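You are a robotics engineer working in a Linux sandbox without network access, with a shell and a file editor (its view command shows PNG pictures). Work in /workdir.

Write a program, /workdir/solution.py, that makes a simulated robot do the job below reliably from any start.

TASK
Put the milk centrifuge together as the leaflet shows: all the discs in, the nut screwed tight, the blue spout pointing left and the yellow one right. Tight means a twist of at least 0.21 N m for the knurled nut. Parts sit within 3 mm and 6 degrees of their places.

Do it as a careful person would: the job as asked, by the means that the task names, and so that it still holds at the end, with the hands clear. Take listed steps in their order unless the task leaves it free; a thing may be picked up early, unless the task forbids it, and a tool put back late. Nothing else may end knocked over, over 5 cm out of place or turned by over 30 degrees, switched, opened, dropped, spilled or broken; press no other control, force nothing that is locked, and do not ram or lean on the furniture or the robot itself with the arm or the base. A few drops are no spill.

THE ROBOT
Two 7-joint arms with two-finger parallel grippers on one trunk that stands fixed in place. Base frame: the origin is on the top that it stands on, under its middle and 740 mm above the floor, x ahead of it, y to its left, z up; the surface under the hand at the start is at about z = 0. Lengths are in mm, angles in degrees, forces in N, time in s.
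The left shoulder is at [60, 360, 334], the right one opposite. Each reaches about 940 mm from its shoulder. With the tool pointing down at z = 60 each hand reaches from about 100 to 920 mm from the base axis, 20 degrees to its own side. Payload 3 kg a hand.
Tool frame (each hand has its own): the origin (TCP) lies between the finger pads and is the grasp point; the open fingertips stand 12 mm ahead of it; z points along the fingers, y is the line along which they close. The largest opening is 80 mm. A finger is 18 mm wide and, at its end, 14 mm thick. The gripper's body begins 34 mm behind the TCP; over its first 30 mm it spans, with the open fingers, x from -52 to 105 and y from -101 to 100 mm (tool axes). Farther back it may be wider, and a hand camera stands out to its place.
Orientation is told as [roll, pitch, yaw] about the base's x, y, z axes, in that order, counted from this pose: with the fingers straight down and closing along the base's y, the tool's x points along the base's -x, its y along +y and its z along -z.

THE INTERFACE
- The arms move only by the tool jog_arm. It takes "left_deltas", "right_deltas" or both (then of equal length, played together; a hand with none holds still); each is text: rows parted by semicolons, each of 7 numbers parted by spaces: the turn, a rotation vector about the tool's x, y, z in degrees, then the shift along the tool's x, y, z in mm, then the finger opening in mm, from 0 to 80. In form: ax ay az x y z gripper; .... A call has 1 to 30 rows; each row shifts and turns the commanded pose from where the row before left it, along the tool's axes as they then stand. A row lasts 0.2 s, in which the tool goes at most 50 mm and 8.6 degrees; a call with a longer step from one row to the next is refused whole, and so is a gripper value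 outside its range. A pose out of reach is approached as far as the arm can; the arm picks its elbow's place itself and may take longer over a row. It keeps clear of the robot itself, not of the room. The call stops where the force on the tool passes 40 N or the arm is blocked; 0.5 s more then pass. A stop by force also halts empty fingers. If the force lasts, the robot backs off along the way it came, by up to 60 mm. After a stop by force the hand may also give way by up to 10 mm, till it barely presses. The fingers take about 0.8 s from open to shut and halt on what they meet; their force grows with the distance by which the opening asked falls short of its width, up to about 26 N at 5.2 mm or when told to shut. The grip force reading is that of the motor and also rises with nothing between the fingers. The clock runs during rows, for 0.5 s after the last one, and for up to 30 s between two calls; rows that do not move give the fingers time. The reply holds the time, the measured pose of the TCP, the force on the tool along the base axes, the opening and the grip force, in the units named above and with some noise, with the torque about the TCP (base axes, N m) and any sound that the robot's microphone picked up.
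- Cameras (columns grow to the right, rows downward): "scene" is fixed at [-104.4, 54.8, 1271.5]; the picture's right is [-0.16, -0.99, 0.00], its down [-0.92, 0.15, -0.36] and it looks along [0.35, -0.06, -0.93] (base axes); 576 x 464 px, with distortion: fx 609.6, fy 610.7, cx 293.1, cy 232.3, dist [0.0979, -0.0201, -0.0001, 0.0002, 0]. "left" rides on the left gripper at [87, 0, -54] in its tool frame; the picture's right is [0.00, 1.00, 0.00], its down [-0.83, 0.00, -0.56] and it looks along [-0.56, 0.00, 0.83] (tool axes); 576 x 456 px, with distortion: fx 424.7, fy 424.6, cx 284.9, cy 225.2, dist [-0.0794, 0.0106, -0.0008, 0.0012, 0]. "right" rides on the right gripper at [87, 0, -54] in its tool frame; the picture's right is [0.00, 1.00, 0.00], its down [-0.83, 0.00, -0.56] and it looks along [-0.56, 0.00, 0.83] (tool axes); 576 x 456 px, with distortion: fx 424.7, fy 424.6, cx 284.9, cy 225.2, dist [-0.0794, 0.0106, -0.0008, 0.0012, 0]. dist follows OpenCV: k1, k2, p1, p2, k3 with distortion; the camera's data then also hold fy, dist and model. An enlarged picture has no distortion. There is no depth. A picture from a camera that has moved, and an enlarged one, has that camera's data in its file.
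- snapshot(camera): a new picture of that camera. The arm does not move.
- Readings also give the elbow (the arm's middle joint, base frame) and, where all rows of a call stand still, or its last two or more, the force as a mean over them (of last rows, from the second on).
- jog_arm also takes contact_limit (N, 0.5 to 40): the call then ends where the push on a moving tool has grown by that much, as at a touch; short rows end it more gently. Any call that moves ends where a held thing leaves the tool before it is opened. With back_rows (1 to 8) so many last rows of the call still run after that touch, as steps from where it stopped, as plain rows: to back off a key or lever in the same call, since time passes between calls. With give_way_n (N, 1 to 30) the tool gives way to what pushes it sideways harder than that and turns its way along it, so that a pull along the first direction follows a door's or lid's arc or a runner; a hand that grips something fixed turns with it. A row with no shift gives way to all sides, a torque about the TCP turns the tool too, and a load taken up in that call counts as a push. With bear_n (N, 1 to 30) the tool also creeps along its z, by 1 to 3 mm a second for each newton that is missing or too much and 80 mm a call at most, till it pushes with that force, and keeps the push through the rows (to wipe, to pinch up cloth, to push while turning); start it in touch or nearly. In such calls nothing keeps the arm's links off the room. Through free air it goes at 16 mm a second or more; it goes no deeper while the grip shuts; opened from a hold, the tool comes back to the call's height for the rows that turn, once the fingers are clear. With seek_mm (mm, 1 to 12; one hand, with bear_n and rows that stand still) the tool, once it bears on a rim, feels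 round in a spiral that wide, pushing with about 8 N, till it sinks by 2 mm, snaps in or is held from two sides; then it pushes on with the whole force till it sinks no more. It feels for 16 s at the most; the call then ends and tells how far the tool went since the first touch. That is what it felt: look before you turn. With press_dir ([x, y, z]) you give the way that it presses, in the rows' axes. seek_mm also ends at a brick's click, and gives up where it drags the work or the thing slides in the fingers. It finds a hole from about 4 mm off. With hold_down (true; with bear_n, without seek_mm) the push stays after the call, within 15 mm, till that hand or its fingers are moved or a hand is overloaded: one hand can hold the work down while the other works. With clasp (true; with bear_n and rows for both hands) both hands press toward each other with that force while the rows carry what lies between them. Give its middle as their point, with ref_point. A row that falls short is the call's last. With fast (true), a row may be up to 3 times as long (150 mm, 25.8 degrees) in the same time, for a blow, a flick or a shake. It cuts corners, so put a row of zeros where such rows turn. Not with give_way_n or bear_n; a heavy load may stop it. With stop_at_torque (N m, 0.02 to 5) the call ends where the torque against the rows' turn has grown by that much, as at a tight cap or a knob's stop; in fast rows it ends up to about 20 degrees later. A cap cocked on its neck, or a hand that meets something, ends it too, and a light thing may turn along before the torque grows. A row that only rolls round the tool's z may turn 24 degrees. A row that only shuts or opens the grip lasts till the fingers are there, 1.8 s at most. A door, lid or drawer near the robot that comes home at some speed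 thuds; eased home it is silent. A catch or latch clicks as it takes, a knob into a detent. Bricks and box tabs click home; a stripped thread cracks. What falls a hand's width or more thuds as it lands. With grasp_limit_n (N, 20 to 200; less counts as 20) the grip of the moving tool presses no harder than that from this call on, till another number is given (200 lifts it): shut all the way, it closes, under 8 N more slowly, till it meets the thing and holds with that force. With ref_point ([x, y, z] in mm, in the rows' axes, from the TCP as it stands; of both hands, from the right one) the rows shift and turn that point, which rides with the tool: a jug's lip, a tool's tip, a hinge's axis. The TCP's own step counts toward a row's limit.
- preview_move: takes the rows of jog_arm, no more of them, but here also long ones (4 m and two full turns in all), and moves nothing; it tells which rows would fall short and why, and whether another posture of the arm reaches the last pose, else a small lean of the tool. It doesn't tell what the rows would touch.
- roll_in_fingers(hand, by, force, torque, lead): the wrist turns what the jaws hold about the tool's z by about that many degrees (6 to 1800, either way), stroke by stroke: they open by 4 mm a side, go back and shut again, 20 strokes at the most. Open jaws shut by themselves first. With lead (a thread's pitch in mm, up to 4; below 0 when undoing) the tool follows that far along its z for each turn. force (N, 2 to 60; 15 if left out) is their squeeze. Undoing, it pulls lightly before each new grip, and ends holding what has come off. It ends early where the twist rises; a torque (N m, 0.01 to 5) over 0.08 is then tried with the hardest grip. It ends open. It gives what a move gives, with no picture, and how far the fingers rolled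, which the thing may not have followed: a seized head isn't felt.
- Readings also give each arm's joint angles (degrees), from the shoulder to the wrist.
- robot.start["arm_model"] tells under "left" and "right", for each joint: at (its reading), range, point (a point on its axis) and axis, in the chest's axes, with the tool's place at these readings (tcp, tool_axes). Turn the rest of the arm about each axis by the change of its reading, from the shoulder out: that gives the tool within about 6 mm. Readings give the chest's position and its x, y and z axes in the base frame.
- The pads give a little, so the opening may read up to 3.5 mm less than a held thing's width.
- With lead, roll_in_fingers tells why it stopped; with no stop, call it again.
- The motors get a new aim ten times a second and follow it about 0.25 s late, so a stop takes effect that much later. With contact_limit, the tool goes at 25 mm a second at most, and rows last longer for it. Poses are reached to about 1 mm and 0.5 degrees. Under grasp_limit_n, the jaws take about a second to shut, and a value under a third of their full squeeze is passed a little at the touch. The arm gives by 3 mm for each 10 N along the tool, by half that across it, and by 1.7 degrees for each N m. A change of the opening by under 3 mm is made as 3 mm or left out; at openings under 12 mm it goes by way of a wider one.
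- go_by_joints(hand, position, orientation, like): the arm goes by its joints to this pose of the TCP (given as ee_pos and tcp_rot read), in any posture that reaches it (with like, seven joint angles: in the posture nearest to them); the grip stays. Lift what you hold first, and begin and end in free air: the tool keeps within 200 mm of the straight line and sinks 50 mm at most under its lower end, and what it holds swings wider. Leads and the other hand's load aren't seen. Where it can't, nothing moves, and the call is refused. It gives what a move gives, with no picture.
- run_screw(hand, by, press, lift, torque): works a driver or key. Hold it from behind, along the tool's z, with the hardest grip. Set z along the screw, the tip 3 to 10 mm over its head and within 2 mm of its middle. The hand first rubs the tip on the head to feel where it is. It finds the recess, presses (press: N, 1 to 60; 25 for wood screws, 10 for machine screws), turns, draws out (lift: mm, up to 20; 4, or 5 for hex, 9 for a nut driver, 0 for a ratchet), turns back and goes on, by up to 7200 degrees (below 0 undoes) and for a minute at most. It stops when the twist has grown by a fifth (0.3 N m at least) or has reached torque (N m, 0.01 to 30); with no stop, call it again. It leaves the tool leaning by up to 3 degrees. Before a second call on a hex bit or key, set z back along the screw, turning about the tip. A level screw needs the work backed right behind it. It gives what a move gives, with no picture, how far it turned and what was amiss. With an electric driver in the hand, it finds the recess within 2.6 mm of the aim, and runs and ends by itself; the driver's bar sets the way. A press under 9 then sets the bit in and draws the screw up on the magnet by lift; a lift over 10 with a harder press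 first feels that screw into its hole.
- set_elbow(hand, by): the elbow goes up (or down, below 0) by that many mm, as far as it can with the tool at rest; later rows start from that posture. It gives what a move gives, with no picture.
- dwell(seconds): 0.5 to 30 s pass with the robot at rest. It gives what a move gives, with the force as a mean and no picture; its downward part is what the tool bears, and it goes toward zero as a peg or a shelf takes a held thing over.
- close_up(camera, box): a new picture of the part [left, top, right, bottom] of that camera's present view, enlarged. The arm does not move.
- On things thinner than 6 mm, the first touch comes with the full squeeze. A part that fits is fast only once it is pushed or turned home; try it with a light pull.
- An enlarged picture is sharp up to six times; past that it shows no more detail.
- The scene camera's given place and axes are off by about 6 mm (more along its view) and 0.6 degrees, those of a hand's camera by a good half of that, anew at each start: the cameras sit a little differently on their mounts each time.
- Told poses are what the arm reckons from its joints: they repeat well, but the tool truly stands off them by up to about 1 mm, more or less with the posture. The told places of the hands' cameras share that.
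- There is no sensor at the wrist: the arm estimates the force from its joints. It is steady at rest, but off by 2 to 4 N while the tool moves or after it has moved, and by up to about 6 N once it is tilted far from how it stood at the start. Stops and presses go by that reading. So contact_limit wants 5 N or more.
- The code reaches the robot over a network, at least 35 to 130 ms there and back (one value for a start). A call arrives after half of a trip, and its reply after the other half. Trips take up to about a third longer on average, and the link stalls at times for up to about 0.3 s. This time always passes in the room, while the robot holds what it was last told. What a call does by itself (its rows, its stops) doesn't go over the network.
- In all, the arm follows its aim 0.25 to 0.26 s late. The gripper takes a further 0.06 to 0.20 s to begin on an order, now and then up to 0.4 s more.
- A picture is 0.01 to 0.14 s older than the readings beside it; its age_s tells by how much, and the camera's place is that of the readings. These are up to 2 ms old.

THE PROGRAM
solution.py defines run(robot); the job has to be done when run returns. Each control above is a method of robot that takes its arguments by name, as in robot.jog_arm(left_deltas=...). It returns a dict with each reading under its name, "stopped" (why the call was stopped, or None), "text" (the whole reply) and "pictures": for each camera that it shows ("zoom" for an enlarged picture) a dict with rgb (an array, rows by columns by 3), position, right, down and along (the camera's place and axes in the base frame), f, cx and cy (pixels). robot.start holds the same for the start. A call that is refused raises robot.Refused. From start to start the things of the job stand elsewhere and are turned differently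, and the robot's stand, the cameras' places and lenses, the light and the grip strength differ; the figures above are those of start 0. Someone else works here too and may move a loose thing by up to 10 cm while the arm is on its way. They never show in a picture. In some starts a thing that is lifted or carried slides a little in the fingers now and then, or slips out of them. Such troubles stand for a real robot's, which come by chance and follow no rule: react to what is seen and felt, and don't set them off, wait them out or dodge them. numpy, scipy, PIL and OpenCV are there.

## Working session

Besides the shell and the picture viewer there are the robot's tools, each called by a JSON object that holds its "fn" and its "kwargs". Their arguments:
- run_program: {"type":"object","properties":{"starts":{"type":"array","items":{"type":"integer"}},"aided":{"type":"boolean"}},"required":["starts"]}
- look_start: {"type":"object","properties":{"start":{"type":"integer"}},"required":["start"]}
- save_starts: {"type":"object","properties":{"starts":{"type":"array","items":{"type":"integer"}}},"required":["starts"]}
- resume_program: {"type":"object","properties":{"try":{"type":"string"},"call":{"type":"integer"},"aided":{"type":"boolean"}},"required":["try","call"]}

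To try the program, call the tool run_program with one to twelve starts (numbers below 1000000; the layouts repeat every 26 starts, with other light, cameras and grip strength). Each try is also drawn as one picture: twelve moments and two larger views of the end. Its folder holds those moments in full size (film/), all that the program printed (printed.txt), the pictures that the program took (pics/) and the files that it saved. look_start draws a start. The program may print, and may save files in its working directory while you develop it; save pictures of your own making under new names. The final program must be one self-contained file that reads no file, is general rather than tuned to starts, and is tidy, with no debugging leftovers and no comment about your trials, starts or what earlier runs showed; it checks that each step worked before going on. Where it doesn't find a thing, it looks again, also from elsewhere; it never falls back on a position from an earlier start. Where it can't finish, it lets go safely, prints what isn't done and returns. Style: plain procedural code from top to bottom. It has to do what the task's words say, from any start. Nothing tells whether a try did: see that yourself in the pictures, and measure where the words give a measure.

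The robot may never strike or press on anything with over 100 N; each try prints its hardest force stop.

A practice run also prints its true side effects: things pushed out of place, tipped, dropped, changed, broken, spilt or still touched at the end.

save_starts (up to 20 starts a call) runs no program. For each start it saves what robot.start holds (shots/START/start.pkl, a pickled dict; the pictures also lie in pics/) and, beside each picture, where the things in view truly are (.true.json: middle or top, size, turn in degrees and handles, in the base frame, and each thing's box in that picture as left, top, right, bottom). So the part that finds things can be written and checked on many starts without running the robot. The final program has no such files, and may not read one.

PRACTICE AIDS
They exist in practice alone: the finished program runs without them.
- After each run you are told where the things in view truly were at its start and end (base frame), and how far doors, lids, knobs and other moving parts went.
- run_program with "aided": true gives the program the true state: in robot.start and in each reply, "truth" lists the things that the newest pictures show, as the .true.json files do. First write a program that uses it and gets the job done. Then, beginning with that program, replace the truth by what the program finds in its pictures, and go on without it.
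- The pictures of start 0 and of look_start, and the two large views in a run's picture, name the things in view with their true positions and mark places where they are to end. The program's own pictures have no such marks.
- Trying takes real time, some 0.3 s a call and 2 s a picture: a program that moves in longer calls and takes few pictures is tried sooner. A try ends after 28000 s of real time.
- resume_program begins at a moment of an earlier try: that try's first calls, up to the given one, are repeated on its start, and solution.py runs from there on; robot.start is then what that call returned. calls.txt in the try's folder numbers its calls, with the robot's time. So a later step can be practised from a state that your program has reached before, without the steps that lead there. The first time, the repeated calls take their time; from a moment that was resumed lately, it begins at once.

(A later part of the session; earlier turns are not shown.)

```bash
cd /workdir; ls; wc -l src/*.py; cat build.py; cat src/a_head.py src/b_parts.py
```

```text
ba0.py
ba1.py
build.py
cal0.pkl
hard.pkl
kin.py
look1.py
look2.py
mini.py
mont.py
off.py
pics
prof.py
refine.py
runs
shots
show.py
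solution.py
src
start0
t1.py
t10.py
t11.py
t2.py
t3.py
t4.py
t5.py
t6.py
t7.py
t8.py
t9.py
t_survey.py
tl.py
v
x_oracle.py
   85 src/a_head.py
  135 src/b_parts.py
  209 src/c_arm.py
  153 src/d_vision.py
  150 src/e_survey.py
  165 src/f_motion.py
  318 src/g_task.py
   75 src/z_dev.py
 1290 total
"""build.py [stop_after] [run call]: writes the development solution.py"""
import sys,pickle,glob
s=''.join(open(f).read() for f in sorted(glob.glob('src/*.py')))
a=sys.argv[1:]
s+='\n\nSTOP_AFTER = %d\n'%(int(a[0]) if a else 99)
if len(a)>1:
    st=pickle.load(open(glob.glob(f'runs/{a[1]}*/log.pkl')[0],'rb'))['states']
    s+='RESUME = (%d, %r)\n'%(int(a[2]),st[int(a[2])])
else: s+='RESUME = None\n'
open('solution.py','w').write(s)
"""Puts the milk centrifuge together.

The hand cameras are calibrated on the bolted-down machine, the table is surveyed, and then each
part in turn is measured from close by, picked up, measured again in the fingers, lowered onto
the machine by touch and checked where it sits. Lengths are in mm, angles in degrees.
"""
from types import SimpleNamespace as Record

import cv2
import numpy as np
from scipy.optimize import least_squares
from scipy.spatial.transform import Rotation

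HANDS = ('left', 'right')
OTHER = {'left': 'right', 'right': 'left'}
X, Y, Z = np.eye(3)

# What the program knows at the moment; run() fills it.
now = Record()


# ---------------------------------------------------------------- geometry

def turn(axis, degrees):
    """Rotation matrices about a base axis (0, 1 or 2)."""
    a = np.radians(np.asarray(degrees, float))
    i, j = (axis + 1) % 3, (axis + 2) % 3
    R = np.zeros(a.shape + (3, 3))
    R[..., axis, axis] = 1
    R[..., i, i] = R[..., j, j] = np.cos(a)
    R[..., j, i] = np.sin(a)
    R[..., i, j] = -np.sin(a)
    return R


def spin(vector):
    return Rotation.from_rotvec(vector, degrees=True).as_matrix()


def spin_of(R):
    return Rotation.from_matrix(R).as_rotvec(degrees=True)


def pose(place, R=np.eye(3)):
    T = np.eye(4)
    T[:3, :3], T[:3, 3] = R, place
    return T


def apply(T, points):
    return np.asarray(points, float) @ T[:3, :3].T + T[:3, 3]


def raised(T, height):
    return pose(T[:3, 3] + height * Z, T[:3, :3])


def heading(degrees):
    return turn(2, degrees)[..., 0]


def yaw_of(T):
    return np.degrees(np.arctan2(T[1, 0], T[0, 0]))


def tilt_of(T):
    return np.degrees(np.arccos(min(T[2, 2], 1.0)))


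def wrap(degrees, period=360):
    return (degrees + period / 2) % period - period / 2


def length(v):
    return np.linalg.norm(v, axis=-1)


def unit(v):
    return v / (length(v)[..., None] + 1e-12)


def apart(A, B):
    """The level distance between two poses."""
    return length(A[:2, 3] - B[:2, 3])



# ---------------------------------------------------------------- the parts

CORNERS = np.array([(x, y, z) for x in (-1, 1) for y in (-1, 1) for z in (-1, 1)], float)
BAR_EDGES = [(a, b) for a in range(8) for b in range(a) if length(CORNERS[a] - CORNERS[b]) == 2]


def bar(middle, slope, half, taper=0.0):
    """A spout, handle or sheet that runs along x: its pose, its half sizes and its corners."""
    T, corners = pose(middle, turn(1, slope)), CORNERS * half
    corners[:, 1] -= taper * CORNERS[:, 0] * CORNERS[:, 1]
    return Record(pose=T, half=np.array(half), taper=taper, corners=apply(T, corners))


def shape(colour, patch, profile, bars=()):
    """A turned part, from its section as (radius, height) corners.

    Its colour shows from above on the patch, a circle (radius, height).
    """
    profile = np.array(profile, float)
    radius, height = profile.max(0)
    solid = np.zeros((int(height * 4) + 4, int(radius * 4) + 4), np.uint8)
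    cv2.fillPoly(solid, [np.round(profile * 4 + (0, 1)).astype(np.int32)], 1)
    return Record(colour=colour, patch=patch, profile=profile, bars=bars, radius=radius, height=height,
                  solid=cv2.erode(solid, np.ones((3, 3))) > 0)


PARTS = {
    'machine': shape('green', (25, 72), [
        (0, 0), (52, 0), (52, 66), (44.4, 72), (44.4, 76.8), (41, 78.6), (41, 72), (10, 72), (10, 81.6),
        (5, 81.6), (5, 156), (3.2, 158), (0, 158)]),
    'base': shape('grey', (20, 10), [
        (5.4, 0), (36, 0), (36, 6), (29.5, 6), (29.5, 8.6), (28, 10), (9.5, 10), (9.5, 54), (7.5, 56),
        (5.4, 56)]),
    'ring': shape('red', (32.7, 8), [(30, 1), (35.5, 1), (35.5, 7.3), (30.2, 7.3)]),
    'cone': shape('black', (21, 9), [
        (10, 0), (28, 0), (28, 1.6), (17, 12.8), (13.2, 12.8), (13.2, 46), (11.6, 47.5), (10, 47.5)]),
    'disc': shape('grey', (20, 11), [(29, 0), (29, 2.4), (18, 13.4), (13.6, 13.4), (13.6, 11), (17, 11)]),
    'brass disc': shape('gold', (23, 9), [
        (29, 0), (29, 2.6), (18, 13.6), (18, 22), (13.6, 22), (13.6, 11), (17, 11)]),
    'hood': shape('grey', (14, 52), [
        (5.4, 40), (36, 0), (36, 30), (22, 42), (22, 51), (20.8, 52), (5.4, 52)]),
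    'nut': shape('gold', (10, 13), [(5.4, 0), (15.5, 0), (15.5, 12), (13.8, 13), (5.4, 13)]),
    'blue spout': shape('blue', (47, 52), [(45.2, 0), (48.6, 0), (48.6, 52), (45.2, 52)],
                        [bar((75, 0, 23.5), 6, (28, 10.9, 6.8), 1.4)]),
    'yellow spout': shape('gold', (47, 38), [
        (41.5, 0), (44.5, 0), (44.5, 5), (48.6, 5), (48.6, 38), (45.2, 38), (45.2, 8), (41.5, 8)],
                          [bar((75, 0, 23.5), 6, (28, 10.9, 6.8), 1.4)]),
    'chamber': shape('grey', (22, 18), [
        (0, 0), (44.5, 0), (44.5, 5), (48.5, 5), (48.5, 42), (45.2, 42), (45.2, 18), (3, 18), (3, 32),
        (0, 32)]),
    'float': shape('red', (15, 16), [(4, 0), (25, 0), (25, 15.5), (4.5, 16)]),
    'tank': shape('grey', (28, 11), [
        (8, 0), (44.5, 0), (44.5, 5), (48.2, 5), (48.2, 10), (68.5, 34), (75, 72), (72.4, 72), (65.5, 34),
        (45, 10.6), (11, 10.6), (11, 24), (8.6, 24)]),
    'tap': shape('black', (3, 82), [
        (0, 0), (6.6, 0), (6.6, 12.5), (10, 12.5), (10, 16.4), (3.9, 16.4), (3.9, 69), (0, 69)],
                 [bar((0, 0, 75.1), 0, (21, 6.3, 5.9))]),
    'leaflet': shape('grey', (0, 0), [(0, 0), (0, 1)],
                     [bar((69.5, 0, 133.5), -62.5, (150.5, 210, 0.1))]),
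}
ORDER = ['base', 'ring', 'cone'] + ['disc'] * 7 + [
    'brass disc', 'hood', 'nut', 'blue spout', 'yellow spout', 'chamber', 'float', 'tank', 'tap']
ON_PEG = 18.3

# How a part is held: the TCP's height over its foot and distance from its axis, the lean of the
# wall there, the width between the pads, and the opening with which the fingers come to it.
# Then, on the machine: the height of its foot, and the height where its foot meets the guide.
FIELDS = ('height', 'out', 'lean', 'width', 'opening', 'seat', 'entry')
HANDLING = {name: Record(**dict(zip(FIELDS, values))) for name, *values in [
    ('base', 47, 0, 0, 19, 40, 81.6, 158),
    ('ring', 16.5, 32.75, 0, 5.5, 22, 87.6, 92),
    ('cone', 38, 0, 0, 26.4, 46, 91.6, 138),
    ('disc', 10.5, 0, 0, 58, 70, 95, 139.5),
    ('brass disc', 26.5, 0, 0, 36, 54, 115, 139.5),
    ('hood', 55, 0, 0, 44, 62, 96, 118),
    ('nut', 14, 0, 0, 32, 48, 148, 158),
    ('blue spout', 54, 46.9, 0, 3.4, 20, 72, 79),
    ('yellow spout', 35, 46.9, 0, 3.4, 20, 119, 124),
    ('chamber', 39, 46.9, 0, 3.4, 20, 152, 157),
    ('float', 19, 0, 0, 50, 66, 170, 184),
    ('tank', 68, 73, 10, 2.6, 20, 189, 194),
    ('tap', 79, 0, 0, 13, 34, 201, 213)]}


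def inside(part, points):
    """Which points, given in the part's own frame, lie within it."""
    rows, columns = part.solid.shape
    row = np.clip(points[..., 2] * 4 + 1.5, 0, rows - 1).astype(int)
    column = np.minimum(np.hypot(points[..., 0], points[..., 1]) * 4 + 0.5, columns - 1).astype(int)
    within = part.solid[row, column]
    for piece in part.bars:
        local = apply(np.linalg.inv(piece.pose), points)
        narrowing = piece.taper * local[..., :1] / piece.half[0] * Y
        within |= np.all(np.abs(local) + narrowing < piece.half - 0.3, -1)
    return within


def hidden(part, points, eye):
    """Which points the part hides from the eye; all in the part's own frame."""
    middle, size = part.height / 2 * Z, np.hypot(part.radius, part.height / 2)
    size = max([size] + [length(piece.corners - middle).max() for piece in part.bars])
    rays = unit(eye - points)
    first = np.maximum(((middle - points) * rays).sum(-1) - size, 0.8)
    steps = first[:, None] + np.arange(0, 2 * size, 1.3)
    return inside(part, points[:, None] + steps[..., None] * rays[:, None]).any(1)


def outline(part, eye):
    """Points on the edges that the eye sees of a part, and the edges' directions there."""
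    points, directions, lines = [], [], []
    for (r, z), (r2, z2) in zip(part.profile, np.roll(part.profile, -1, 0)):
        if r > 0:
            angles = np.linspace(0, 360, int(np.clip(2.2 * r, 16, 72)), endpoint=False)
            points.append(r * heading(angles) + z * Z)
            directions.append(heading(angles + 90))
        if z2 > z + 5 and r > 0:
            cosine = (r + (r - r2) / (z2 - z) * (z - eye[2])) / (length(eye[:2]) + 1e-6)
            for side in (-1, 1) if abs(cosine) < 1 else ():
                out = heading(np.degrees(np.arctan2(eye[1], eye[0]) + side * np.arccos(cosine)))
                lines.append((r * out + z * Z, r2 * out + z2 * Z))
    lines += [(piece.corners[a], piece.corners[b]) for piece in part.bars for a, b in BAR_EDGES]
    for a, b in lines:
        count = int(np.clip(length(b - a) / 3, 2, 24))
        points.append(a + (b - a) * ((np.arange(count) + 0.5) / count)[:, None])
        directions.append(np.tile(unit(b - a), (count, 1)))
    points, directions = np.vstack(points), np.vstack(directions)
    seen = ~hidden(part, points, eye)
    if part is PARTS['tap']:
        # Black all over, it shows nothing but its contour.
        rays = unit(points - eye)
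        aside = unit(np.cross(rays, directions))
        seen &= ~(hidden(part, points + 100 * rays + 2 * aside, eye) & hidden(part, points + 100 * rays - 2 * aside, eye))
    return points[seen], directions[seen]
```

```bash
cd /workdir; cat src/c_arm.py src/d_vision.py
```

```text
# ---------------------------------------------------------------- the arms

DOWN = np.diag([-1.0, 1.0, -1.0])
MIRROR = {'right': np.eye(3), 'left': np.diag([1.0, -1.0, 1.0])}
SHOULDER = np.array([60.0, -360.0, 334.0])
UPPER_ARM, FOREARM, WRIST = np.array([[82.5, 0, 316], [-82.5, 0, 384], [-88, 0, 207]])
RESTING = np.array([-15.0, -28, 0, 105, 0, 103, -15])
FINGER_AHEAD = 12.0

# Balls (link, x, y, z, radius) that cover an arm; link 6 is the tool.
BALLS = np.array(
    [(1, 0, y, 0, 58) for y in (-70, 0, 70)]
    + [(0, 0, y, -70, 56) for y in (-35, 35)]
    + [(2, x, 0, z, 62) for x, z in ((0, 90), (0, 170), (30, 240))]
    + [(3, 0, y, 0, 60) for y in (-55, 55)]
    + [(4, 0, 0, z, 58) for z in (-290, -220)]
    + [(4, 0, y, z, 40) for y in (-80, 80) for z in (-140, -70)]
    + [(4, 0, y, 0, 52) for y in (-75, 0, 75)]
    + [(6, 0, 0, z, 47) for z in (-245, -200, -160, -125)]
    + [(6, 0, y, -120, 26) for y in (-72, 72)]
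    + [(6, 0, y, z, r) for y in (-80, -48, -16, 16, 48, 80) for z, r in ((-55, 24), (-85, 24))]
    + [(6, -38, 0, -66, 25), (6, 88, 0, -56, 21), (6, 52, 0, -78, 14)], float)
NEAR_BALLS, FAR_BALLS = slice(0, 8), slice(12, None)
HAND_BALLS = slice(19, None)
# Posts (x, y, radius, top) of the robot's own: the two feet and the mast.
ROBOT_POSTS = np.array([(x, y, r, top) for y in (-360, 360)
                        for x, r, top in ((60, 58, 250), (58, 72, 40), (-20, 90, 130))]
                       + [(-45, 0, 45, 1300), (0, 0, 60, 110)], float)


def pointing(yaw, pitch=0.0):
    """The tool's axes with the fingers down; a pitch swings them toward the camera's side."""
    return turn(2, yaw) @ turn(1, pitch) @ DOWN


def links(hand, q):
    """The origins and axes of the seven links for joint angles q (..., 7)."""
    q = np.asarray(q, float)
    R = [turn(2, q[..., 0])]
    for k in range(1, 7):
        R.append(R[-1] @ turn(1 if k % 2 else 2, q[..., k]))
    shoulder = np.broadcast_to(SHOULDER, q.shape[:-1] + (3,))
    elbow = shoulder + R[2] @ UPPER_ARM
    wrist = elbow + R[3] @ FOREARM
    origins = [shoulder, shoulder, shoulder, elbow, wrist, wrist, wrist + R[5] @ WRIST]
    M = MIRROR[hand]
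    return np.stack(origins, -2) @ M, M @ np.stack(R, -3) @ M


def tool_at(hand, q):
    origins, axes = links(hand, q)
    return pose(origins[6], axes[6])


def postures(hand, T, last=np.arange(-204.0, 116, 5)):
    """All joint angles that put the tool at T, for the given angles of the last joint."""
    M = MIRROR[hand]
    R6 = M @ T[:3, :3] @ M @ turn(2, -last)
    reach = M @ T[:3, 3] - R6 @ WRIST - SHOULDER
    a, b = length(UPPER_ARM), length(FOREARM)
    bend = np.arctan2(UPPER_ARM[0], UPPER_ARM[2]) - np.arctan2(FOREARM[0], FOREARM[2])
    found = []
    with np.errstate(invalid='ignore'):
        q4 = np.degrees(np.arccos((length(reach) ** 2 - a * a - b * b) / (2 * a * b)) + bend)
        d4, d6 = turn(1, -q4) @ UPPER_ARM + FOREARM, np.einsum('nji,nj->ni', R6, reach)
        twist = np.arcsin(-d6[:, 1] / d4[:, 0])
    for q5 in (twist, np.copysign(np.pi, twist) - twist):
        q6 = np.arctan2(d4[:, 0] * np.cos(q5), d4[:, 2]) - np.arctan2(d6[:, 0], d6[:, 2])
        q5, q6 = np.degrees(q5), wrap(np.degrees(q6) - 80) + 80
        R3 = R6 @ turn(1, -q6) @ turn(2, -q5) @ turn(1, -q4)
        for s in (1, -1):
            shoulder = [np.arctan2(s * R3[:, 1, 2], s * R3[:, 0, 2]),
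                        s * np.arccos(np.clip(R3[:, 2, 2], -1, 1)),
                        np.arctan2(s * R3[:, 2, 1], -s * R3[:, 2, 0])]
            found.append(np.column_stack([*np.degrees(shoulder), q4, q5, q6, last]))
    q = np.vstack(found)
    return q[slack(q) > 0.5]


def slack(q):
    """How far the joints are from their ends."""
    return np.minimum(q - now.limits[:, 0], now.limits[:, 1] - q).min(-1)


def arm_balls(hand, q, extra=np.zeros((0, 4))):
    """The middles and radii of the balls round an arm and round what rides on its tool."""
    table = np.vstack([BALLS, np.column_stack([np.full(len(extra), 6), extra])])
    origins, axes = links(hand, q)
    link = table[:, 0].astype(int)
    middles = origins[..., link, :] + np.einsum('...kij,kj->...ki', axes[..., link, :, :], table[:, 1:4])
    return middles, table[:, 4]


def finger_balls(opening):
    return np.array([(x, side * (opening / 2 + y), z, r) for side in (-1, 1) for x in (-4.5, 4.5)
                     for y, z, r in ((4, 7, 5), (10, 7, 5), (7, -2, 7), (12, -14, 8), (18, -26, 9))])


def post_gaps(middles, radii, posts):
    """The least gap between any ball and any upright post (x, y, radius, top)."""
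    middles, posts = middles.astype(np.float32), posts.astype(np.float32)
    side = np.hypot(middles[..., 0, None] - posts[:, 0], middles[..., 1, None] - posts[:, 1]) - posts[:, 2]
    above = middles[..., 2, None] - posts[:, 3]
    gap = np.hypot(np.maximum(side, 0), np.maximum(above, 0)) + np.minimum(np.maximum(side, above), 0)
    return (gap.min(-1) - radii).min(-1)


def ball_gaps(middles, radii, others, other_radii):
    gap = length(middles[..., :, None, :] - others[..., None, :, :]) - other_radii
    return (gap.min(-1) - radii).min(-1)


def robot_gap(hand, middles, radii, other):
    """The least gap between an arm and the rest of the robot, with the other arm's joints given."""
    far, far_radii = middles[..., FAR_BALLS, :], radii[FAR_BALLS]
    others = arm_balls(OTHER[hand], other, np.array([(0, y, -10, 26) for y in (-48, 0, 48)]))
    return np.minimum.reduce([
        ball_gaps(far, far_radii, middles[..., NEAR_BALLS, :], radii[NEAR_BALLS]),
        ball_gaps(middles[..., 5:, :], radii[5:], *others),
        post_gaps(middles[..., 6:, :], radii[6:], ROBOT_POSTS)])


def room_gap(middles, radii, posts):
    """The least gap between balls and the walls, the leaflet and the given posts."""
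    gap = post_gaps(middles, radii, posts)
    for planes in now.solids:
        outside = (middles @ planes[:, :3].T - planes[:, 3]).max(-1)
        gap = np.minimum(gap, (outside - radii).min(-1))
    return gap


def gaps(hand, q, extra, posts, other=None):
    """For each posture: its gaps to the robot, to the room and to the table top."""
    middles, radii = arm_balls(hand, q, extra)
    moving, moving_radii = middles[..., 6:, :], radii[6:]
    other = joints(OTHER[hand]) if other is None else other
    return np.stack([robot_gap(hand, middles, radii, other), room_gap(moving, moving_radii, posts),
                     (moving[..., 2] - moving_radii).min(-1)], -1)


def way(hand, goal, extra, posts):
    """Postures that lead from the present one to the goal in straight joint moves, or None.

    The way keeps a wide berth, and stays above all loose things, except near its two ends.
    """
    ends = np.array([joints(hand), goal])
    end_gaps, end_tools = gaps(hand, ends, extra, posts), links(hand, ends)[0][:, 6]

    def clear(a, b):
        q = np.linspace(a, b, int(np.abs(b - a).max() / 2.5) + 2)
        tools = links(hand, q)[0][:, 6]
        ramps = end_gaps - 3 + length(tools[:, None] - end_tools)[..., None] * (0.1, 0.1, 0.25)
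        need = np.minimum(ramps.min(1), (18, 30, 105))
        return all(np.all(gaps(hand, q[k::3], extra, posts) >= need[k::3]) for k in range(min(3, len(q))))

    def shortened(route):
        short = [route[0]]
        while len(route) > 1:
            far = next(k for k in range(len(route) - 1, 0, -1) if k == 1 or clear(route[0], route[k]))
            short.append(route[far])
            route = route[far:]
        return short[1:]

    def above(q, height):
        options = postures(hand, raised(tool_at(hand, q), height), q[6] + np.arange(-12.0, 13, 3))
        return options[length(options - q).argmin()] if len(options) else q

    if clear(*ends):
        return [goal]
    for height in (60, 130, 220, 320):
        top = end_tools[:, 2].min() + height
        route = [ends[0], *(above(q, max(top - p[2], 20)) for q, p in zip(ends, end_tools)), goal]
        if all(clear(a, b) for a, b in zip(route, route[1:])):
            return shortened(route)

    # Two trees of postures grow from the ends until they see each other.
    trees, parents = [[ends[0]], [goal]], [[None], [None]]
    low = np.maximum(ends.min(0) - (40, 40, 40, 60, 60, 50, 30), now.limits[:, 0] + 4)
    high = np.minimum(ends.max(0) + (40, 40, 40, 15, 60, 50, 30), now.limits[:, 1] - 4)
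    for step in range(1500):
        side = step % 2
        aim = now.dice.uniform(low, high)
        near = length(np.array(trees[side]) - aim).argmin()
        start = trees[side][near]
        new = start + (aim - start) * min(1, now.dice.uniform(15, 70) / length(aim - start))
        if not clear(start, new):
            continue
        trees[side].append(new)
        parents[side].append(near)
        match = length(np.array(trees[1 - side]) - new).argmin()
        if clear(new, trees[1 - side][match]):
            halves = [[], []]
            for s, k in ((side, len(trees[side]) - 1), (1 - side, match)):
                while k is not None:
                    halves[s].append(trees[s][k])
                    k = parents[s][k]
            return shortened(halves[0][::-1] + halves[1])
    return None


def pieces(hand, a, b):
    """Splits a joint move until the tool's path is nearly straight in each piece."""
    path = links(hand, np.linspace(a, b, 15))[0][:, 6]
    line = np.linspace(path[0], path[-1], 15)
    if length(path - line).max() < 130 and path[:, 2].min() > line[:, 2].min() - 30:
        return [b]
    return pieces(hand, a, (a + b) / 2) + pieces(hand, (a + b) / 2, b)



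# ---------------------------------------------------------------- seeing

def nudge(x):
    """The small motion of six numbers: a shift and a turn."""
    return pose(x[:3], spin(x[3:6]))


def told_pose(picture):
    axes = np.column_stack([picture['right'], picture['down'], picture['along']])
    return pose(picture['position'], Rotation.from_matrix(axes).as_matrix())


def view_of(camera, picture):
    """A picture without distortion, with its edges and with the pixels that fingers leave free."""
    lens = np.array([[picture['f'], 0, picture['cx']], [0, picture.get('fy', picture['f']), picture['cy']],
                     [0, 0, 1]], float)
    rgb = np.asarray(picture['rgb'], np.float32)
    maps = cv2.initUndistortRectifyMap(lens, np.array(picture.get('dist', np.zeros(5)), float), None, lens,
                                       rgb.shape[1::-1], cv2.CV_32FC1)
    rgb = np.maximum(cv2.remap(rgb, *maps, cv2.INTER_CUBIC, borderMode=cv2.BORDER_REPLICATE), 0)
    soft = cv2.GaussianBlur(12 * np.sqrt(rgb + 8), (0, 0), 0.8)
    dx, dy = cv2.Sobel(soft, cv2.CV_32F, 1, 0, scale=1 / 8), cv2.Sobel(soft, cv2.CV_32F, 0, 1, scale=1 / 8)
    slopes = np.dstack([(dx * dx).sum(2), (dx * dy).sum(2), (dy * dy).sum(2)])
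    grain = np.sqrt(np.percentile(slopes[..., 0] + slopes[..., 2], 35))
    free = np.pad(np.ones(np.array(rgb.shape[:2]) - 6, np.uint8), 3)
    view = Record(camera=camera, rgb=rgb, lens=lens, told=told_pose(picture), slopes=slopes,
                  faint=1.5 + 1.5 * grain, free=free)
    if camera in HANDS:
        view.tool = view.told @ np.linalg.inv(now.mounts[camera])
        to_camera = np.linalg.inv(eye_of(view)) @ view.tool
        half = now.reading[camera + '_width'] / 2
        for side in (-1, 1):
            finger = [(x, side * (half + y), z) for x in (-11.5, 11.5)
                      for y, z in ((-1.5, 14), (16, 14), (17, -4), (27, -20), (-1.5, -20))]
            hull = cv2.convexHull(np.round(pixels(view, apply(to_camera, finger))).astype(np.int32))
            cv2.fillConvexPoly(free, hull, 0)
    return view


def eye_of(view):
    """The pose of the camera that took a view."""
    return view.told @ now.corrections[view.camera]


def pixels(view, points):
    """Where points that are given in the camera's frame show in its picture."""
    image = points @ view.lens.T
    return image[..., :2] / np.maximum(image[..., 2:], 1)


def sample(image, places):
    places = np.clip(places, -9, 9999).astype(np.float32)
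    return cv2.remap(image, places.reshape(len(places), -1, 2), None, cv2.INTER_LINEAR).reshape(
        places.shape[:-1] + image.shape[2:])


def edge_strength(view, slopes, nx, ny):
    """How surely (0 to 1) there is an edge that runs across the direction (nx, ny)."""
    across = slopes[..., 0] * nx * nx + 2 * slopes[..., 1] * nx * ny + slopes[..., 2] * ny * ny
    strength = np.sqrt(np.maximum(4 * across - 3 * (slopes[..., 0] + slopes[..., 2]), 0))
    return strength ** 2 / (strength + view.faint) / (strength + view.faint / 2)


def edges_near(view, places, normals, offsets):
    """The strongest edges along each normal: their offsets in pixels and their strengths."""
    track = places[:, None] + offsets[:, None] * normals[:, None]
    sure = edge_strength(view, sample(view.slopes, track), normals[:, :1], normals[:, 1:])
    rise = cv2.GaussianBlur((sure / (1.001 - sure)).astype(np.float32), (5, 1), 1)
    before, here, after = rise[:, :-2], rise[:, 1:-1], rise[:, 2:]
    peak = (here > before) & (here >= after) & (sample(view.free, track[:, 1:-1]) > 0)
    where = offsets[1:-1] + 0.25 * (after - before) / np.maximum(2 * here - before - after, 1e-6)
    weight = np.where(peak, here / (1 + here), 0)
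    best = np.argsort(-weight, 1)[:, :8]
    return np.take_along_axis(np.where(peak, where, 0), best, 1), np.take_along_axis(weight, best, 1)


def seen_edges(view, part, T, covers):
    """The edge points of a part (posed in the camera's frame) that show, with their normals."""
    eye = np.linalg.inv(T)[:3, 3]
    points, directions = outline(part, eye)
    for cover, C in covers:
        to_cover = np.linalg.inv(C) @ eye_of(view)
        seen = ~hidden(cover, apply(to_cover @ T, points), to_cover[:3, 3])
        points, directions = points[seen], directions[seen]
    if len(points) == 0:
        return points, points[:, :2]
    places = pixels(view, apply(T, points))
    along = unit(pixels(view, apply(T, points + 0.1 * directions)) - places)
    seen = sample(view.free, places) > 0
    return points[seen], along[seen, ::-1] * (1, -1)


def match(views, part, placing, spread, covers=()):
    """Lays a part's edges over those of the views.

    placing(x, view) is the part's pose in the view's camera frame for the unknowns x, which lie
    about as far from zero as spread says. Covers (part, pose) may hide it. Gives x and the share
    of the edges that the pictures bear out.
    """
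    spread = np.array(spread, float)
    x, support = np.zeros(len(spread)), 0.0
    for share, blurs in ((1, (2.5, 1.5)), (0.25, (1.5, 1.0, 0.7)), (0.03, (0.7, 0.6))):
        sights = []
        for view in views:
            points, normals = seen_edges(view, part, placing(x, view), covers)
            if len(points) > 10:
                places = [pixels(view, apply(placing(x + step, view), points))
                          for step in np.vstack([0 * x, np.diag(spread) / 50])]
                slope = ((np.array(places[1:]) - places[0]) * normals).sum(-1).T * 50
                sights.append((view, places[0], normals, slope))
        if not sights:
            return x, 0.0
        slope = np.vstack([sight[3] for sight in sights])
        reach = np.ceil(min(2 * share * np.median(length(slope)), 60)) + 4
        offsets = np.arange(-reach, reach + 0.1, 0.5)
        where, weight = map(np.vstack, zip(*(edges_near(*sight[:3], offsets) for sight in sights)))
        rows = np.arange(len(slope))
        tries = share * now.dice.normal(size=(1500 if share > 0.1 else 20, len(x)))
        tries[0] = 0
        for blur in blurs:
            pulls = weight[:, None] * np.exp(-0.5 * ((offsets[:, None] - where[:, None]) / blur) ** 2)
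            pull, target = pulls.max(-1), np.take_along_axis(where, pulls.argmax(-1), 1)
            pull[:, [0, -1]] = 0
            for _ in range(4):
                bins = np.clip(2 * (tries @ slope.T + reach) + 0.5, 0, len(offsets) - 1).astype(int)
                supports = pull[rows, bins].mean(1)
                order = np.argsort(0.004 * length(tries + x / spread) ** 2 - supports)[:40]
                best, support, bins = tries[order[0]], supports[order[0]], bins[order]
                weighted = (150 / len(rows) * pull[rows, bins])[..., None] * slope
                tries = np.linalg.solve(
                    np.swapaxes(weighted, 1, 2) @ slope + np.eye(len(x)),
                    ((weighted * target[rows, bins][..., None]).sum(1) - x / spread)[..., None])[..., 0]
        x = x + best * spread
    return x, support


def locate(views, name, guess, spread, covers=(), axes=np.eye(3), pivot=np.zeros(3)):
    """A part's pose near the guess, and how well the views bear it out.

    The spread holds three shifts and three turns, along the axes and about the pivot, a point in
    the part's own frame.
    """
    free = np.flatnonzero(spread)
    frame = pose(apply(guess, pivot), axes)

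    def moved(x):
        return frame @ nudge(x @ np.eye(6)[free]) @ np.linalg.inv(frame) @ guess

    x, support = match(views, PARTS[name], lambda x, view: np.linalg.inv(eye_of(view)) @ moved(x),
                       np.array(spread)[free], covers)
    return moved(x), support
```

```bash
cd /workdir; cat src/e_survey.py src/f_motion.py
```

```text
# ---------------------------------------------------------------- finding things on the table

# Colours relative to the table top, as logarithms: red to green, blue to green, brightness.
COLOURS = [('grey', 0, 0, -0.2), ('grey', 0.03, -0.05, 0.5), ('black', 0.02, 0.02, -0.85),
           ('red', 0.6, -0.22, -0.1), ('red', 1.1, -0.15, -0.3), ('gold', 0.26, -0.72, -0.2),
           ('wood', 0.25, -0.36, 0), ('blue', -0.33, 0.31, -0.1), ('green', -0.28, -0.24, -0.25)]
CELL, CHART_CORNER, CHART_SIZE = 2.0, np.array([40.0, -860.0]), (390, 860)


def table_colour(views):
    return np.median(np.vstack([view.rgb[::8, ::8].reshape(-1, 3) for view in views]), 0)


def colour_mask(view, colour):
    if not hasattr(view, 'colours'):
        c = np.log((cv2.blur(view.rgb, (2, 2)) + 4) / (now.table[view.camera] + 4))
        c = np.dstack([c[..., 0] - c[..., 1], c[..., 2] - c[..., 1], c.mean(2)])
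        view.colours = np.argmin([length((c - known[1:]) * (1, 1, 0.35)) for known in COLOURS], 0)
    return np.array([known[0] == colour for known in COLOURS], np.float32)[view.colours]


def edge_mask(view, direction):
    """How surely an edge of about that direction in the picture lies at or next to each pixel."""
    if not hasattr(view, 'edges'):
        view.edges = [cv2.dilate(edge_strength(view, view.slopes, -dy, dx).astype(np.float32), np.ones((3, 3)))
                      for dx, dy, _ in heading(np.arange(0, 180, 15))]
    return view.edges[round(np.degrees(np.arctan2(direction[1], direction[0])) / 15) % 12]


def chart(views, points, mask):
    """For each place on the table: the mean of mask(view, index) at the points, set out from there."""
    total = np.zeros(CHART_SIZE[::-1] + (2,), np.float32)
    for view in views:
        eye = eye_of(view)
        rays = np.array([(u, v, 1) for u in (0, view.free.shape[1]) for v in (0, view.free.shape[0])])
        rays = rays @ np.linalg.inv(view.lens).T @ eye[:3, :3].T
        cells = (eye[:2, 3] + rays[:, :2] * eye[2, 3] / np.maximum(-rays[:, 2:], 0.2) - CHART_CORNER) / CELL
        low, high = np.clip([cells.min(0), cells.max(0)], 0, CHART_SIZE).astype(int)
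        free = view.free.astype(np.float32)
        for index, point in enumerate(points if np.all(high > low) else ()):
            origin = point + [*(CHART_CORNER + CELL * low), 0] - eye[:3, 3]
            warp = view.lens @ eye[:3, :3].T @ np.column_stack([CELL * X, CELL * Y, origin])
            total[low[1]:high[1], low[0]:high[0]] += cv2.warpPerspective(
                cv2.merge([mask(view, index) * free, free]), warp, tuple(map(int, high - low)),
                flags=cv2.WARP_INVERSE_MAP | cv2.INTER_LINEAR)
    return total[..., 0] / np.maximum(total[..., 1], 0.8 * len(points))


def colour_chart(views, colour, points):
    masks = {id(view): colour_mask(view, colour) for view in views}
    return chart(views, points, lambda view, _: masks[id(view)])


def patch_points(part):
    return part.patch[0] * heading(np.arange(0, 360, 45)) + part.patch[1] * Z


def colour_share(views, part, T, points):
    """How much of the given points of a part has its colour."""
    right = seen = 0
    for view in views:
        places = pixels(view, apply(np.linalg.inv(eye_of(view)) @ T, points))
        right += (sample(colour_mask(view, part.colour), places) * sample(view.free, places)).sum()
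        seen += sample(view.free, places).sum()
    return right / max(seen, 1)


def proposals(views, name):
    """Poses at which the views show something like that part, best first."""
    part, found = PARTS[name], []
    points, directions = outline(part, np.array([0.1, 0, 450]))
    chosen = np.flatnonzero(np.abs(directions[:, 2]) < 0.1)
    if 'spout' in name:
        chosen = chosen[length(points[chosen, :2]) < part.radius + 0.1]
    chosen = now.dice.permutation(chosen)[:45]
    for height in (0, ON_PEG) if 'disc' in name else (0,):
        colour = colour_chart(views, part.colour, patch_points(part) + height * Z)
        for yaw in range(0, 180, 15) if name == 'tap' else (0,):
            T = pose(height * Z, turn(2, yaw))
            along = directions[chosen] @ T[:3, :3].T
            score = chart(views, apply(T, points[chosen]),
                          lambda view, index: edge_mask(view, along[index] @ view.told[:3, :3]))
            score *= np.minimum(colour + 0.3, 1)
            tops = np.argwhere((score == cv2.dilate(score, np.ones((9, 9)))) & (score > 0.15))
            found += [(score[j, i], pose([*(CHART_CORNER + CELL * np.array([i, j])), 0]) @ T) for j, i in tops]
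    return [T for _, T in sorted(found, key=lambda item: -item[0])]


def showing(views, name, T):
    """The views that show a good share of the part."""
    part = PARTS[name]
    rim = np.vstack([part.radius * heading(np.arange(0, 360, 30)) + z * Z for z in (0, part.height)])
    return [view for view in views
            if sample(view.free, pixels(view, apply(np.linalg.inv(eye_of(view)) @ T, rim))).mean() > 0.6]


def spout_yaw(views, name, T):
    """The way that a spout points, roughly, from its colour."""
    tube = PARTS[name].bars[0]
    top = apply(tube.pose, [(x, y, tube.half[2]) for x in (-10, 0, 10, 20) for y in (-8, 0, 8)])
    yaws = np.arange(0, 360, 3)
    shares = [colour_share(views, PARTS[name], T @ pose(0 * Z, turn(2, yaw)), top) for yaw in yaws]
    return yaws[np.argmax(sum(np.roll(shares, k) for k in range(-2, 3)))]


def examine(views, name, guess):
    """A thing of that name near the guess, with a score for how well the views bear it out."""
    views = showing(views, name, guess)
    part = PARTS[name]
    if 'spout' in name and views:
        guess = guess @ pose(0 * Z, turn(2, spout_yaw(views, name, guess)))
    spread = [2, 2, 0, 0, 0, 5 if part.bars else 0]
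    if 'disc' in name and guess[2, 3] < ON_PEG - 5:
        spread[2:5] = 1.5, 4, 4
    T, support = locate(views, name, guess, spread)
    share = max((colour_share([view], part, T, patch_points(part)) for view in views), default=0)
    return Record(name=name, pose=T, score=support * min(share + 0.3, 1))


def overlaps(thing, others):
    return any(apart(thing.pose, other.pose) < 0.8 * max(PARTS[thing.name].radius, PARTS[other.name].radius, 25)
               for other in others)


def find(views, names, known):
    """As many of the named things as the views show apart from the known ones."""
    options = []
    for name in dict.fromkeys(names):
        tried = []
        for T in proposals(views, name):
            guess = Record(name=name, pose=T)
            if len(tried) < 2 * names.count(name) + 3 and not overlaps(guess, known) and in_the_open(T) and all(
                    apart(T, other) > 8 or abs(T[2, 3] - other[2, 3]) > 5 for other in tried):
                tried.append(T)
                options.append(examine(views, name, T))
    found = []
    for thing in sorted(options, key=lambda thing: -thing.score):
        wanted = names.count(thing.name) > sum(other.name == thing.name for other in found)
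        if wanted and thing.score > 0.24 and not overlaps(thing, found):
            found.append(thing)
    now.options=options
    return found


def in_the_open(T):
    """Whether a loose thing could stand there."""
    x, y, _ = apply(np.linalg.inv(now.leaflet), T[:3, 3])
    return (x < 0 or abs(y) > 210) and x < 200 and abs(y) < 635 and apart(T, now.machine) > 65


# ---------------------------------------------------------------- moving

class Setback(Exception):
    """A step did not go as it should."""


def call(control, **arguments):
    reply = getattr(now.robot, control)(**arguments)
    now.reading.update(reply)
    return reply


def joints(hand):
    return np.array(now.reading[hand + '_joint angles'], float)


def tool(hand):
    R = Rotation.from_euler('xyz', now.reading[hand + '_tcp_rot'], degrees=True).as_matrix()
    return pose(now.reading[hand + '_ee_pos'], R @ DOWN)


def width(hand):
    return now.reading[hand + '_width']


def look(hand):
    return view_of(hand, now.robot.snapshot(camera=hand)['pictures'][hand])


def rows_to(hand, goal, step):
    """Rows that lead the tool straight to the goal."""
    start = tool(hand)
    shift, swing = goal[:3, 3] - start[:3, 3], spin_of(start[:3, :3].T @ goal[:3, :3])
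    count = int(max(length(shift) / step, length(swing) / min(step, 7))) + 1
    return [[*swing / count, *shift / count @ start[:3, :3] @ spin(swing * k / count), now.opening[hand]]
            for k in range(count)]


def as_deltas(hand, rows):
    return {hand + '_deltas': ';'.join(' '.join('%.3f' % v for v in row) for row in rows)}


def play(hand, rows, **options):
    """Runs the rows; gives why they were stopped, or None."""
    for first in range(0, len(rows), 30):
        stopped = call('jog_arm', **as_deltas(hand, rows[first:first + 30]), **options)['stopped']
        if stopped:
            return stopped
    return None


def still(hand, count):
    return [[0, 0, 0, 0, 0, 0, now.opening[hand]]] * count


def jog(hand, goal, step=30, **options):
    return play(hand, rows_to(hand, goal, step), **options)


def reaches(hand, goal):
    """Whether the tool can go straight there."""
    return 'short' not in now.robot.preview_move(**as_deltas(hand, rows_to(hand, goal, 30)))['text']


def settle(hand, goal, within=0.6):
    """Brings the tool to the goal as exactly as the arm can."""
    for _ in range(4):
        jog(hand, goal, 20)
        if apart(tool(hand), goal) < within and abs(tool(hand)[2, 3] - goal[2, 3]) < 1.5:
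            return
    if length(tool(hand)[:3, 3] - goal[:3, 3]) > 2.5:
        raise Setback('the %s hand does not get where it should' % hand)


def set_fingers(hand, opening):
    now.opening[hand] = opening
    play(hand, still(hand, 3))


def posts_of(thing):
    """Upright posts (x, y, radius, top) that cover a thing."""
    part = PARTS[thing.name]
    corners = np.vstack([part.profile, (part.profile + np.roll(part.profile, 1, 0)) / 2])
    posts = [(0, 0, r, z) for r, z in corners
             if not np.any((corners[:, 0] >= r) & (corners[:, 1] >= z) & (corners.sum(1) > r + z))]
    posts += [(piece.pose[0, 3] + k * piece.half[0], 0, 1.3 * piece.half[1], piece.corners[:, 2].max())
              for piece in part.bars for k in (-0.8, -0.4, 0, 0.4, 0.8)]
    posts = np.array(posts, float)
    tops = apply(thing.pose, posts[:, [0, 1, 3]])
    return np.column_stack([tops[:, :2], posts[:, 2], tops[:, 2] + posts[:, 2] * length(thing.pose[:2, 2])])


def obstacles(without=()):
    things = [thing for thing in now.loose + now.stack if not any(thing is other for other in without)]
    return np.vstack([now.fixtures] + [posts_of(thing) for thing in things])


def load_balls(name, grip):
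    """Balls in the tool's frame round a part that is held with that pose."""
    part = PARTS[name]
    rims = [max(part.radius - 8, 0) * heading(np.arange(0, 360, 36)) + z * Z for z in (10, part.height - 6)]
    points = apply(grip, np.vstack(rims + [piece.corners for piece in part.bars]))
    return np.column_stack([points, np.full(len(points), 12)])


def riding(hand):
    """Balls round the fingers and what they hold."""
    if now.held and now.held.hand == hand:
        return np.vstack([finger_balls(width(hand)), load_balls(now.held.name, now.held.grip)])
    return finger_balls(width(hand))


def best_posture(hand, poses, posts):
    """The easiest posture for the first pose from which the arm goes on to the others.

    Gives its ease and the joint angles; the other arm is taken to be at rest.
    """
    q = postures(hand, poses[0])
    ease = -0.06 * np.abs(q[:, [0, 2, 4]]).sum(1) - 0.01 * np.abs(q - joints(hand)).sum(1)
    worst, here = np.full(len(q), 99.0), q
    for T in poses:
        options = postures(hand, T)
        if len(options) == 0 or len(q) == 0:
            return -np.inf, None
        steps = length(here[:, None] - options)
        here = options[steps.argmin(1)]
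        gap = gaps(hand, here, np.zeros((0, 4)), posts, RESTING)
        worst = np.minimum.reduce([worst, slack(here), 0.4 * gap[:, 0], 3 * gap[:, 1] + 3, 3 * gap[:, 2],
                                   70 - steps.min(1)])
    ease = np.where(worst > 1, ease + 20 * np.log(np.clip(worst, 1, 20)), -np.inf)
    return ease.max(), q[ease.argmax()]


def swing(hand, q, splits=2):
    """One move by the joints; where the robot finds no way it is tried in halves."""
    T = tool_at(hand, q)
    angles = Rotation.from_matrix(T[:3, :3] @ DOWN).as_euler('xyz', degrees=True)
    try:
        reply = call('go_by_joints', hand=hand, position=T[:3, 3].tolist(), orientation=angles.tolist(),
                     like=q.tolist())
    except now.robot.Refused:
        note('refused', hand, joints(hand), q)
        if splits == 0:
            note(now.robot.preview_move(**as_deltas(hand, rows_to(hand, T, 30)))['text'])
            return np.abs(joints(hand) - q).max() < 25 and reaches(hand, T) and not jog(hand, T, 20)
        return swing(hand, (joints(hand) + q) / 2, splits - 1) and swing(hand, q, splits - 1)
    if reply['stopped']:
        raise Setback('the %s arm was stopped on its way: %s' % (hand, reply['stopped']))
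    return True


def travel(hand, q):
    """Takes the arm to that posture, clear of everything."""
    for _ in range(3):
        route = way(hand, q, riding(hand), obstacles())
        if route and all(swing(hand, piece) for goal in route for piece in pieces(hand, joints(hand), goal)):
            return
    raise Setback('the %s arm finds no way' % hand)


def rest(hand):
    if np.abs(joints(hand) - RESTING).max() > 12:
        travel(hand, RESTING)
```

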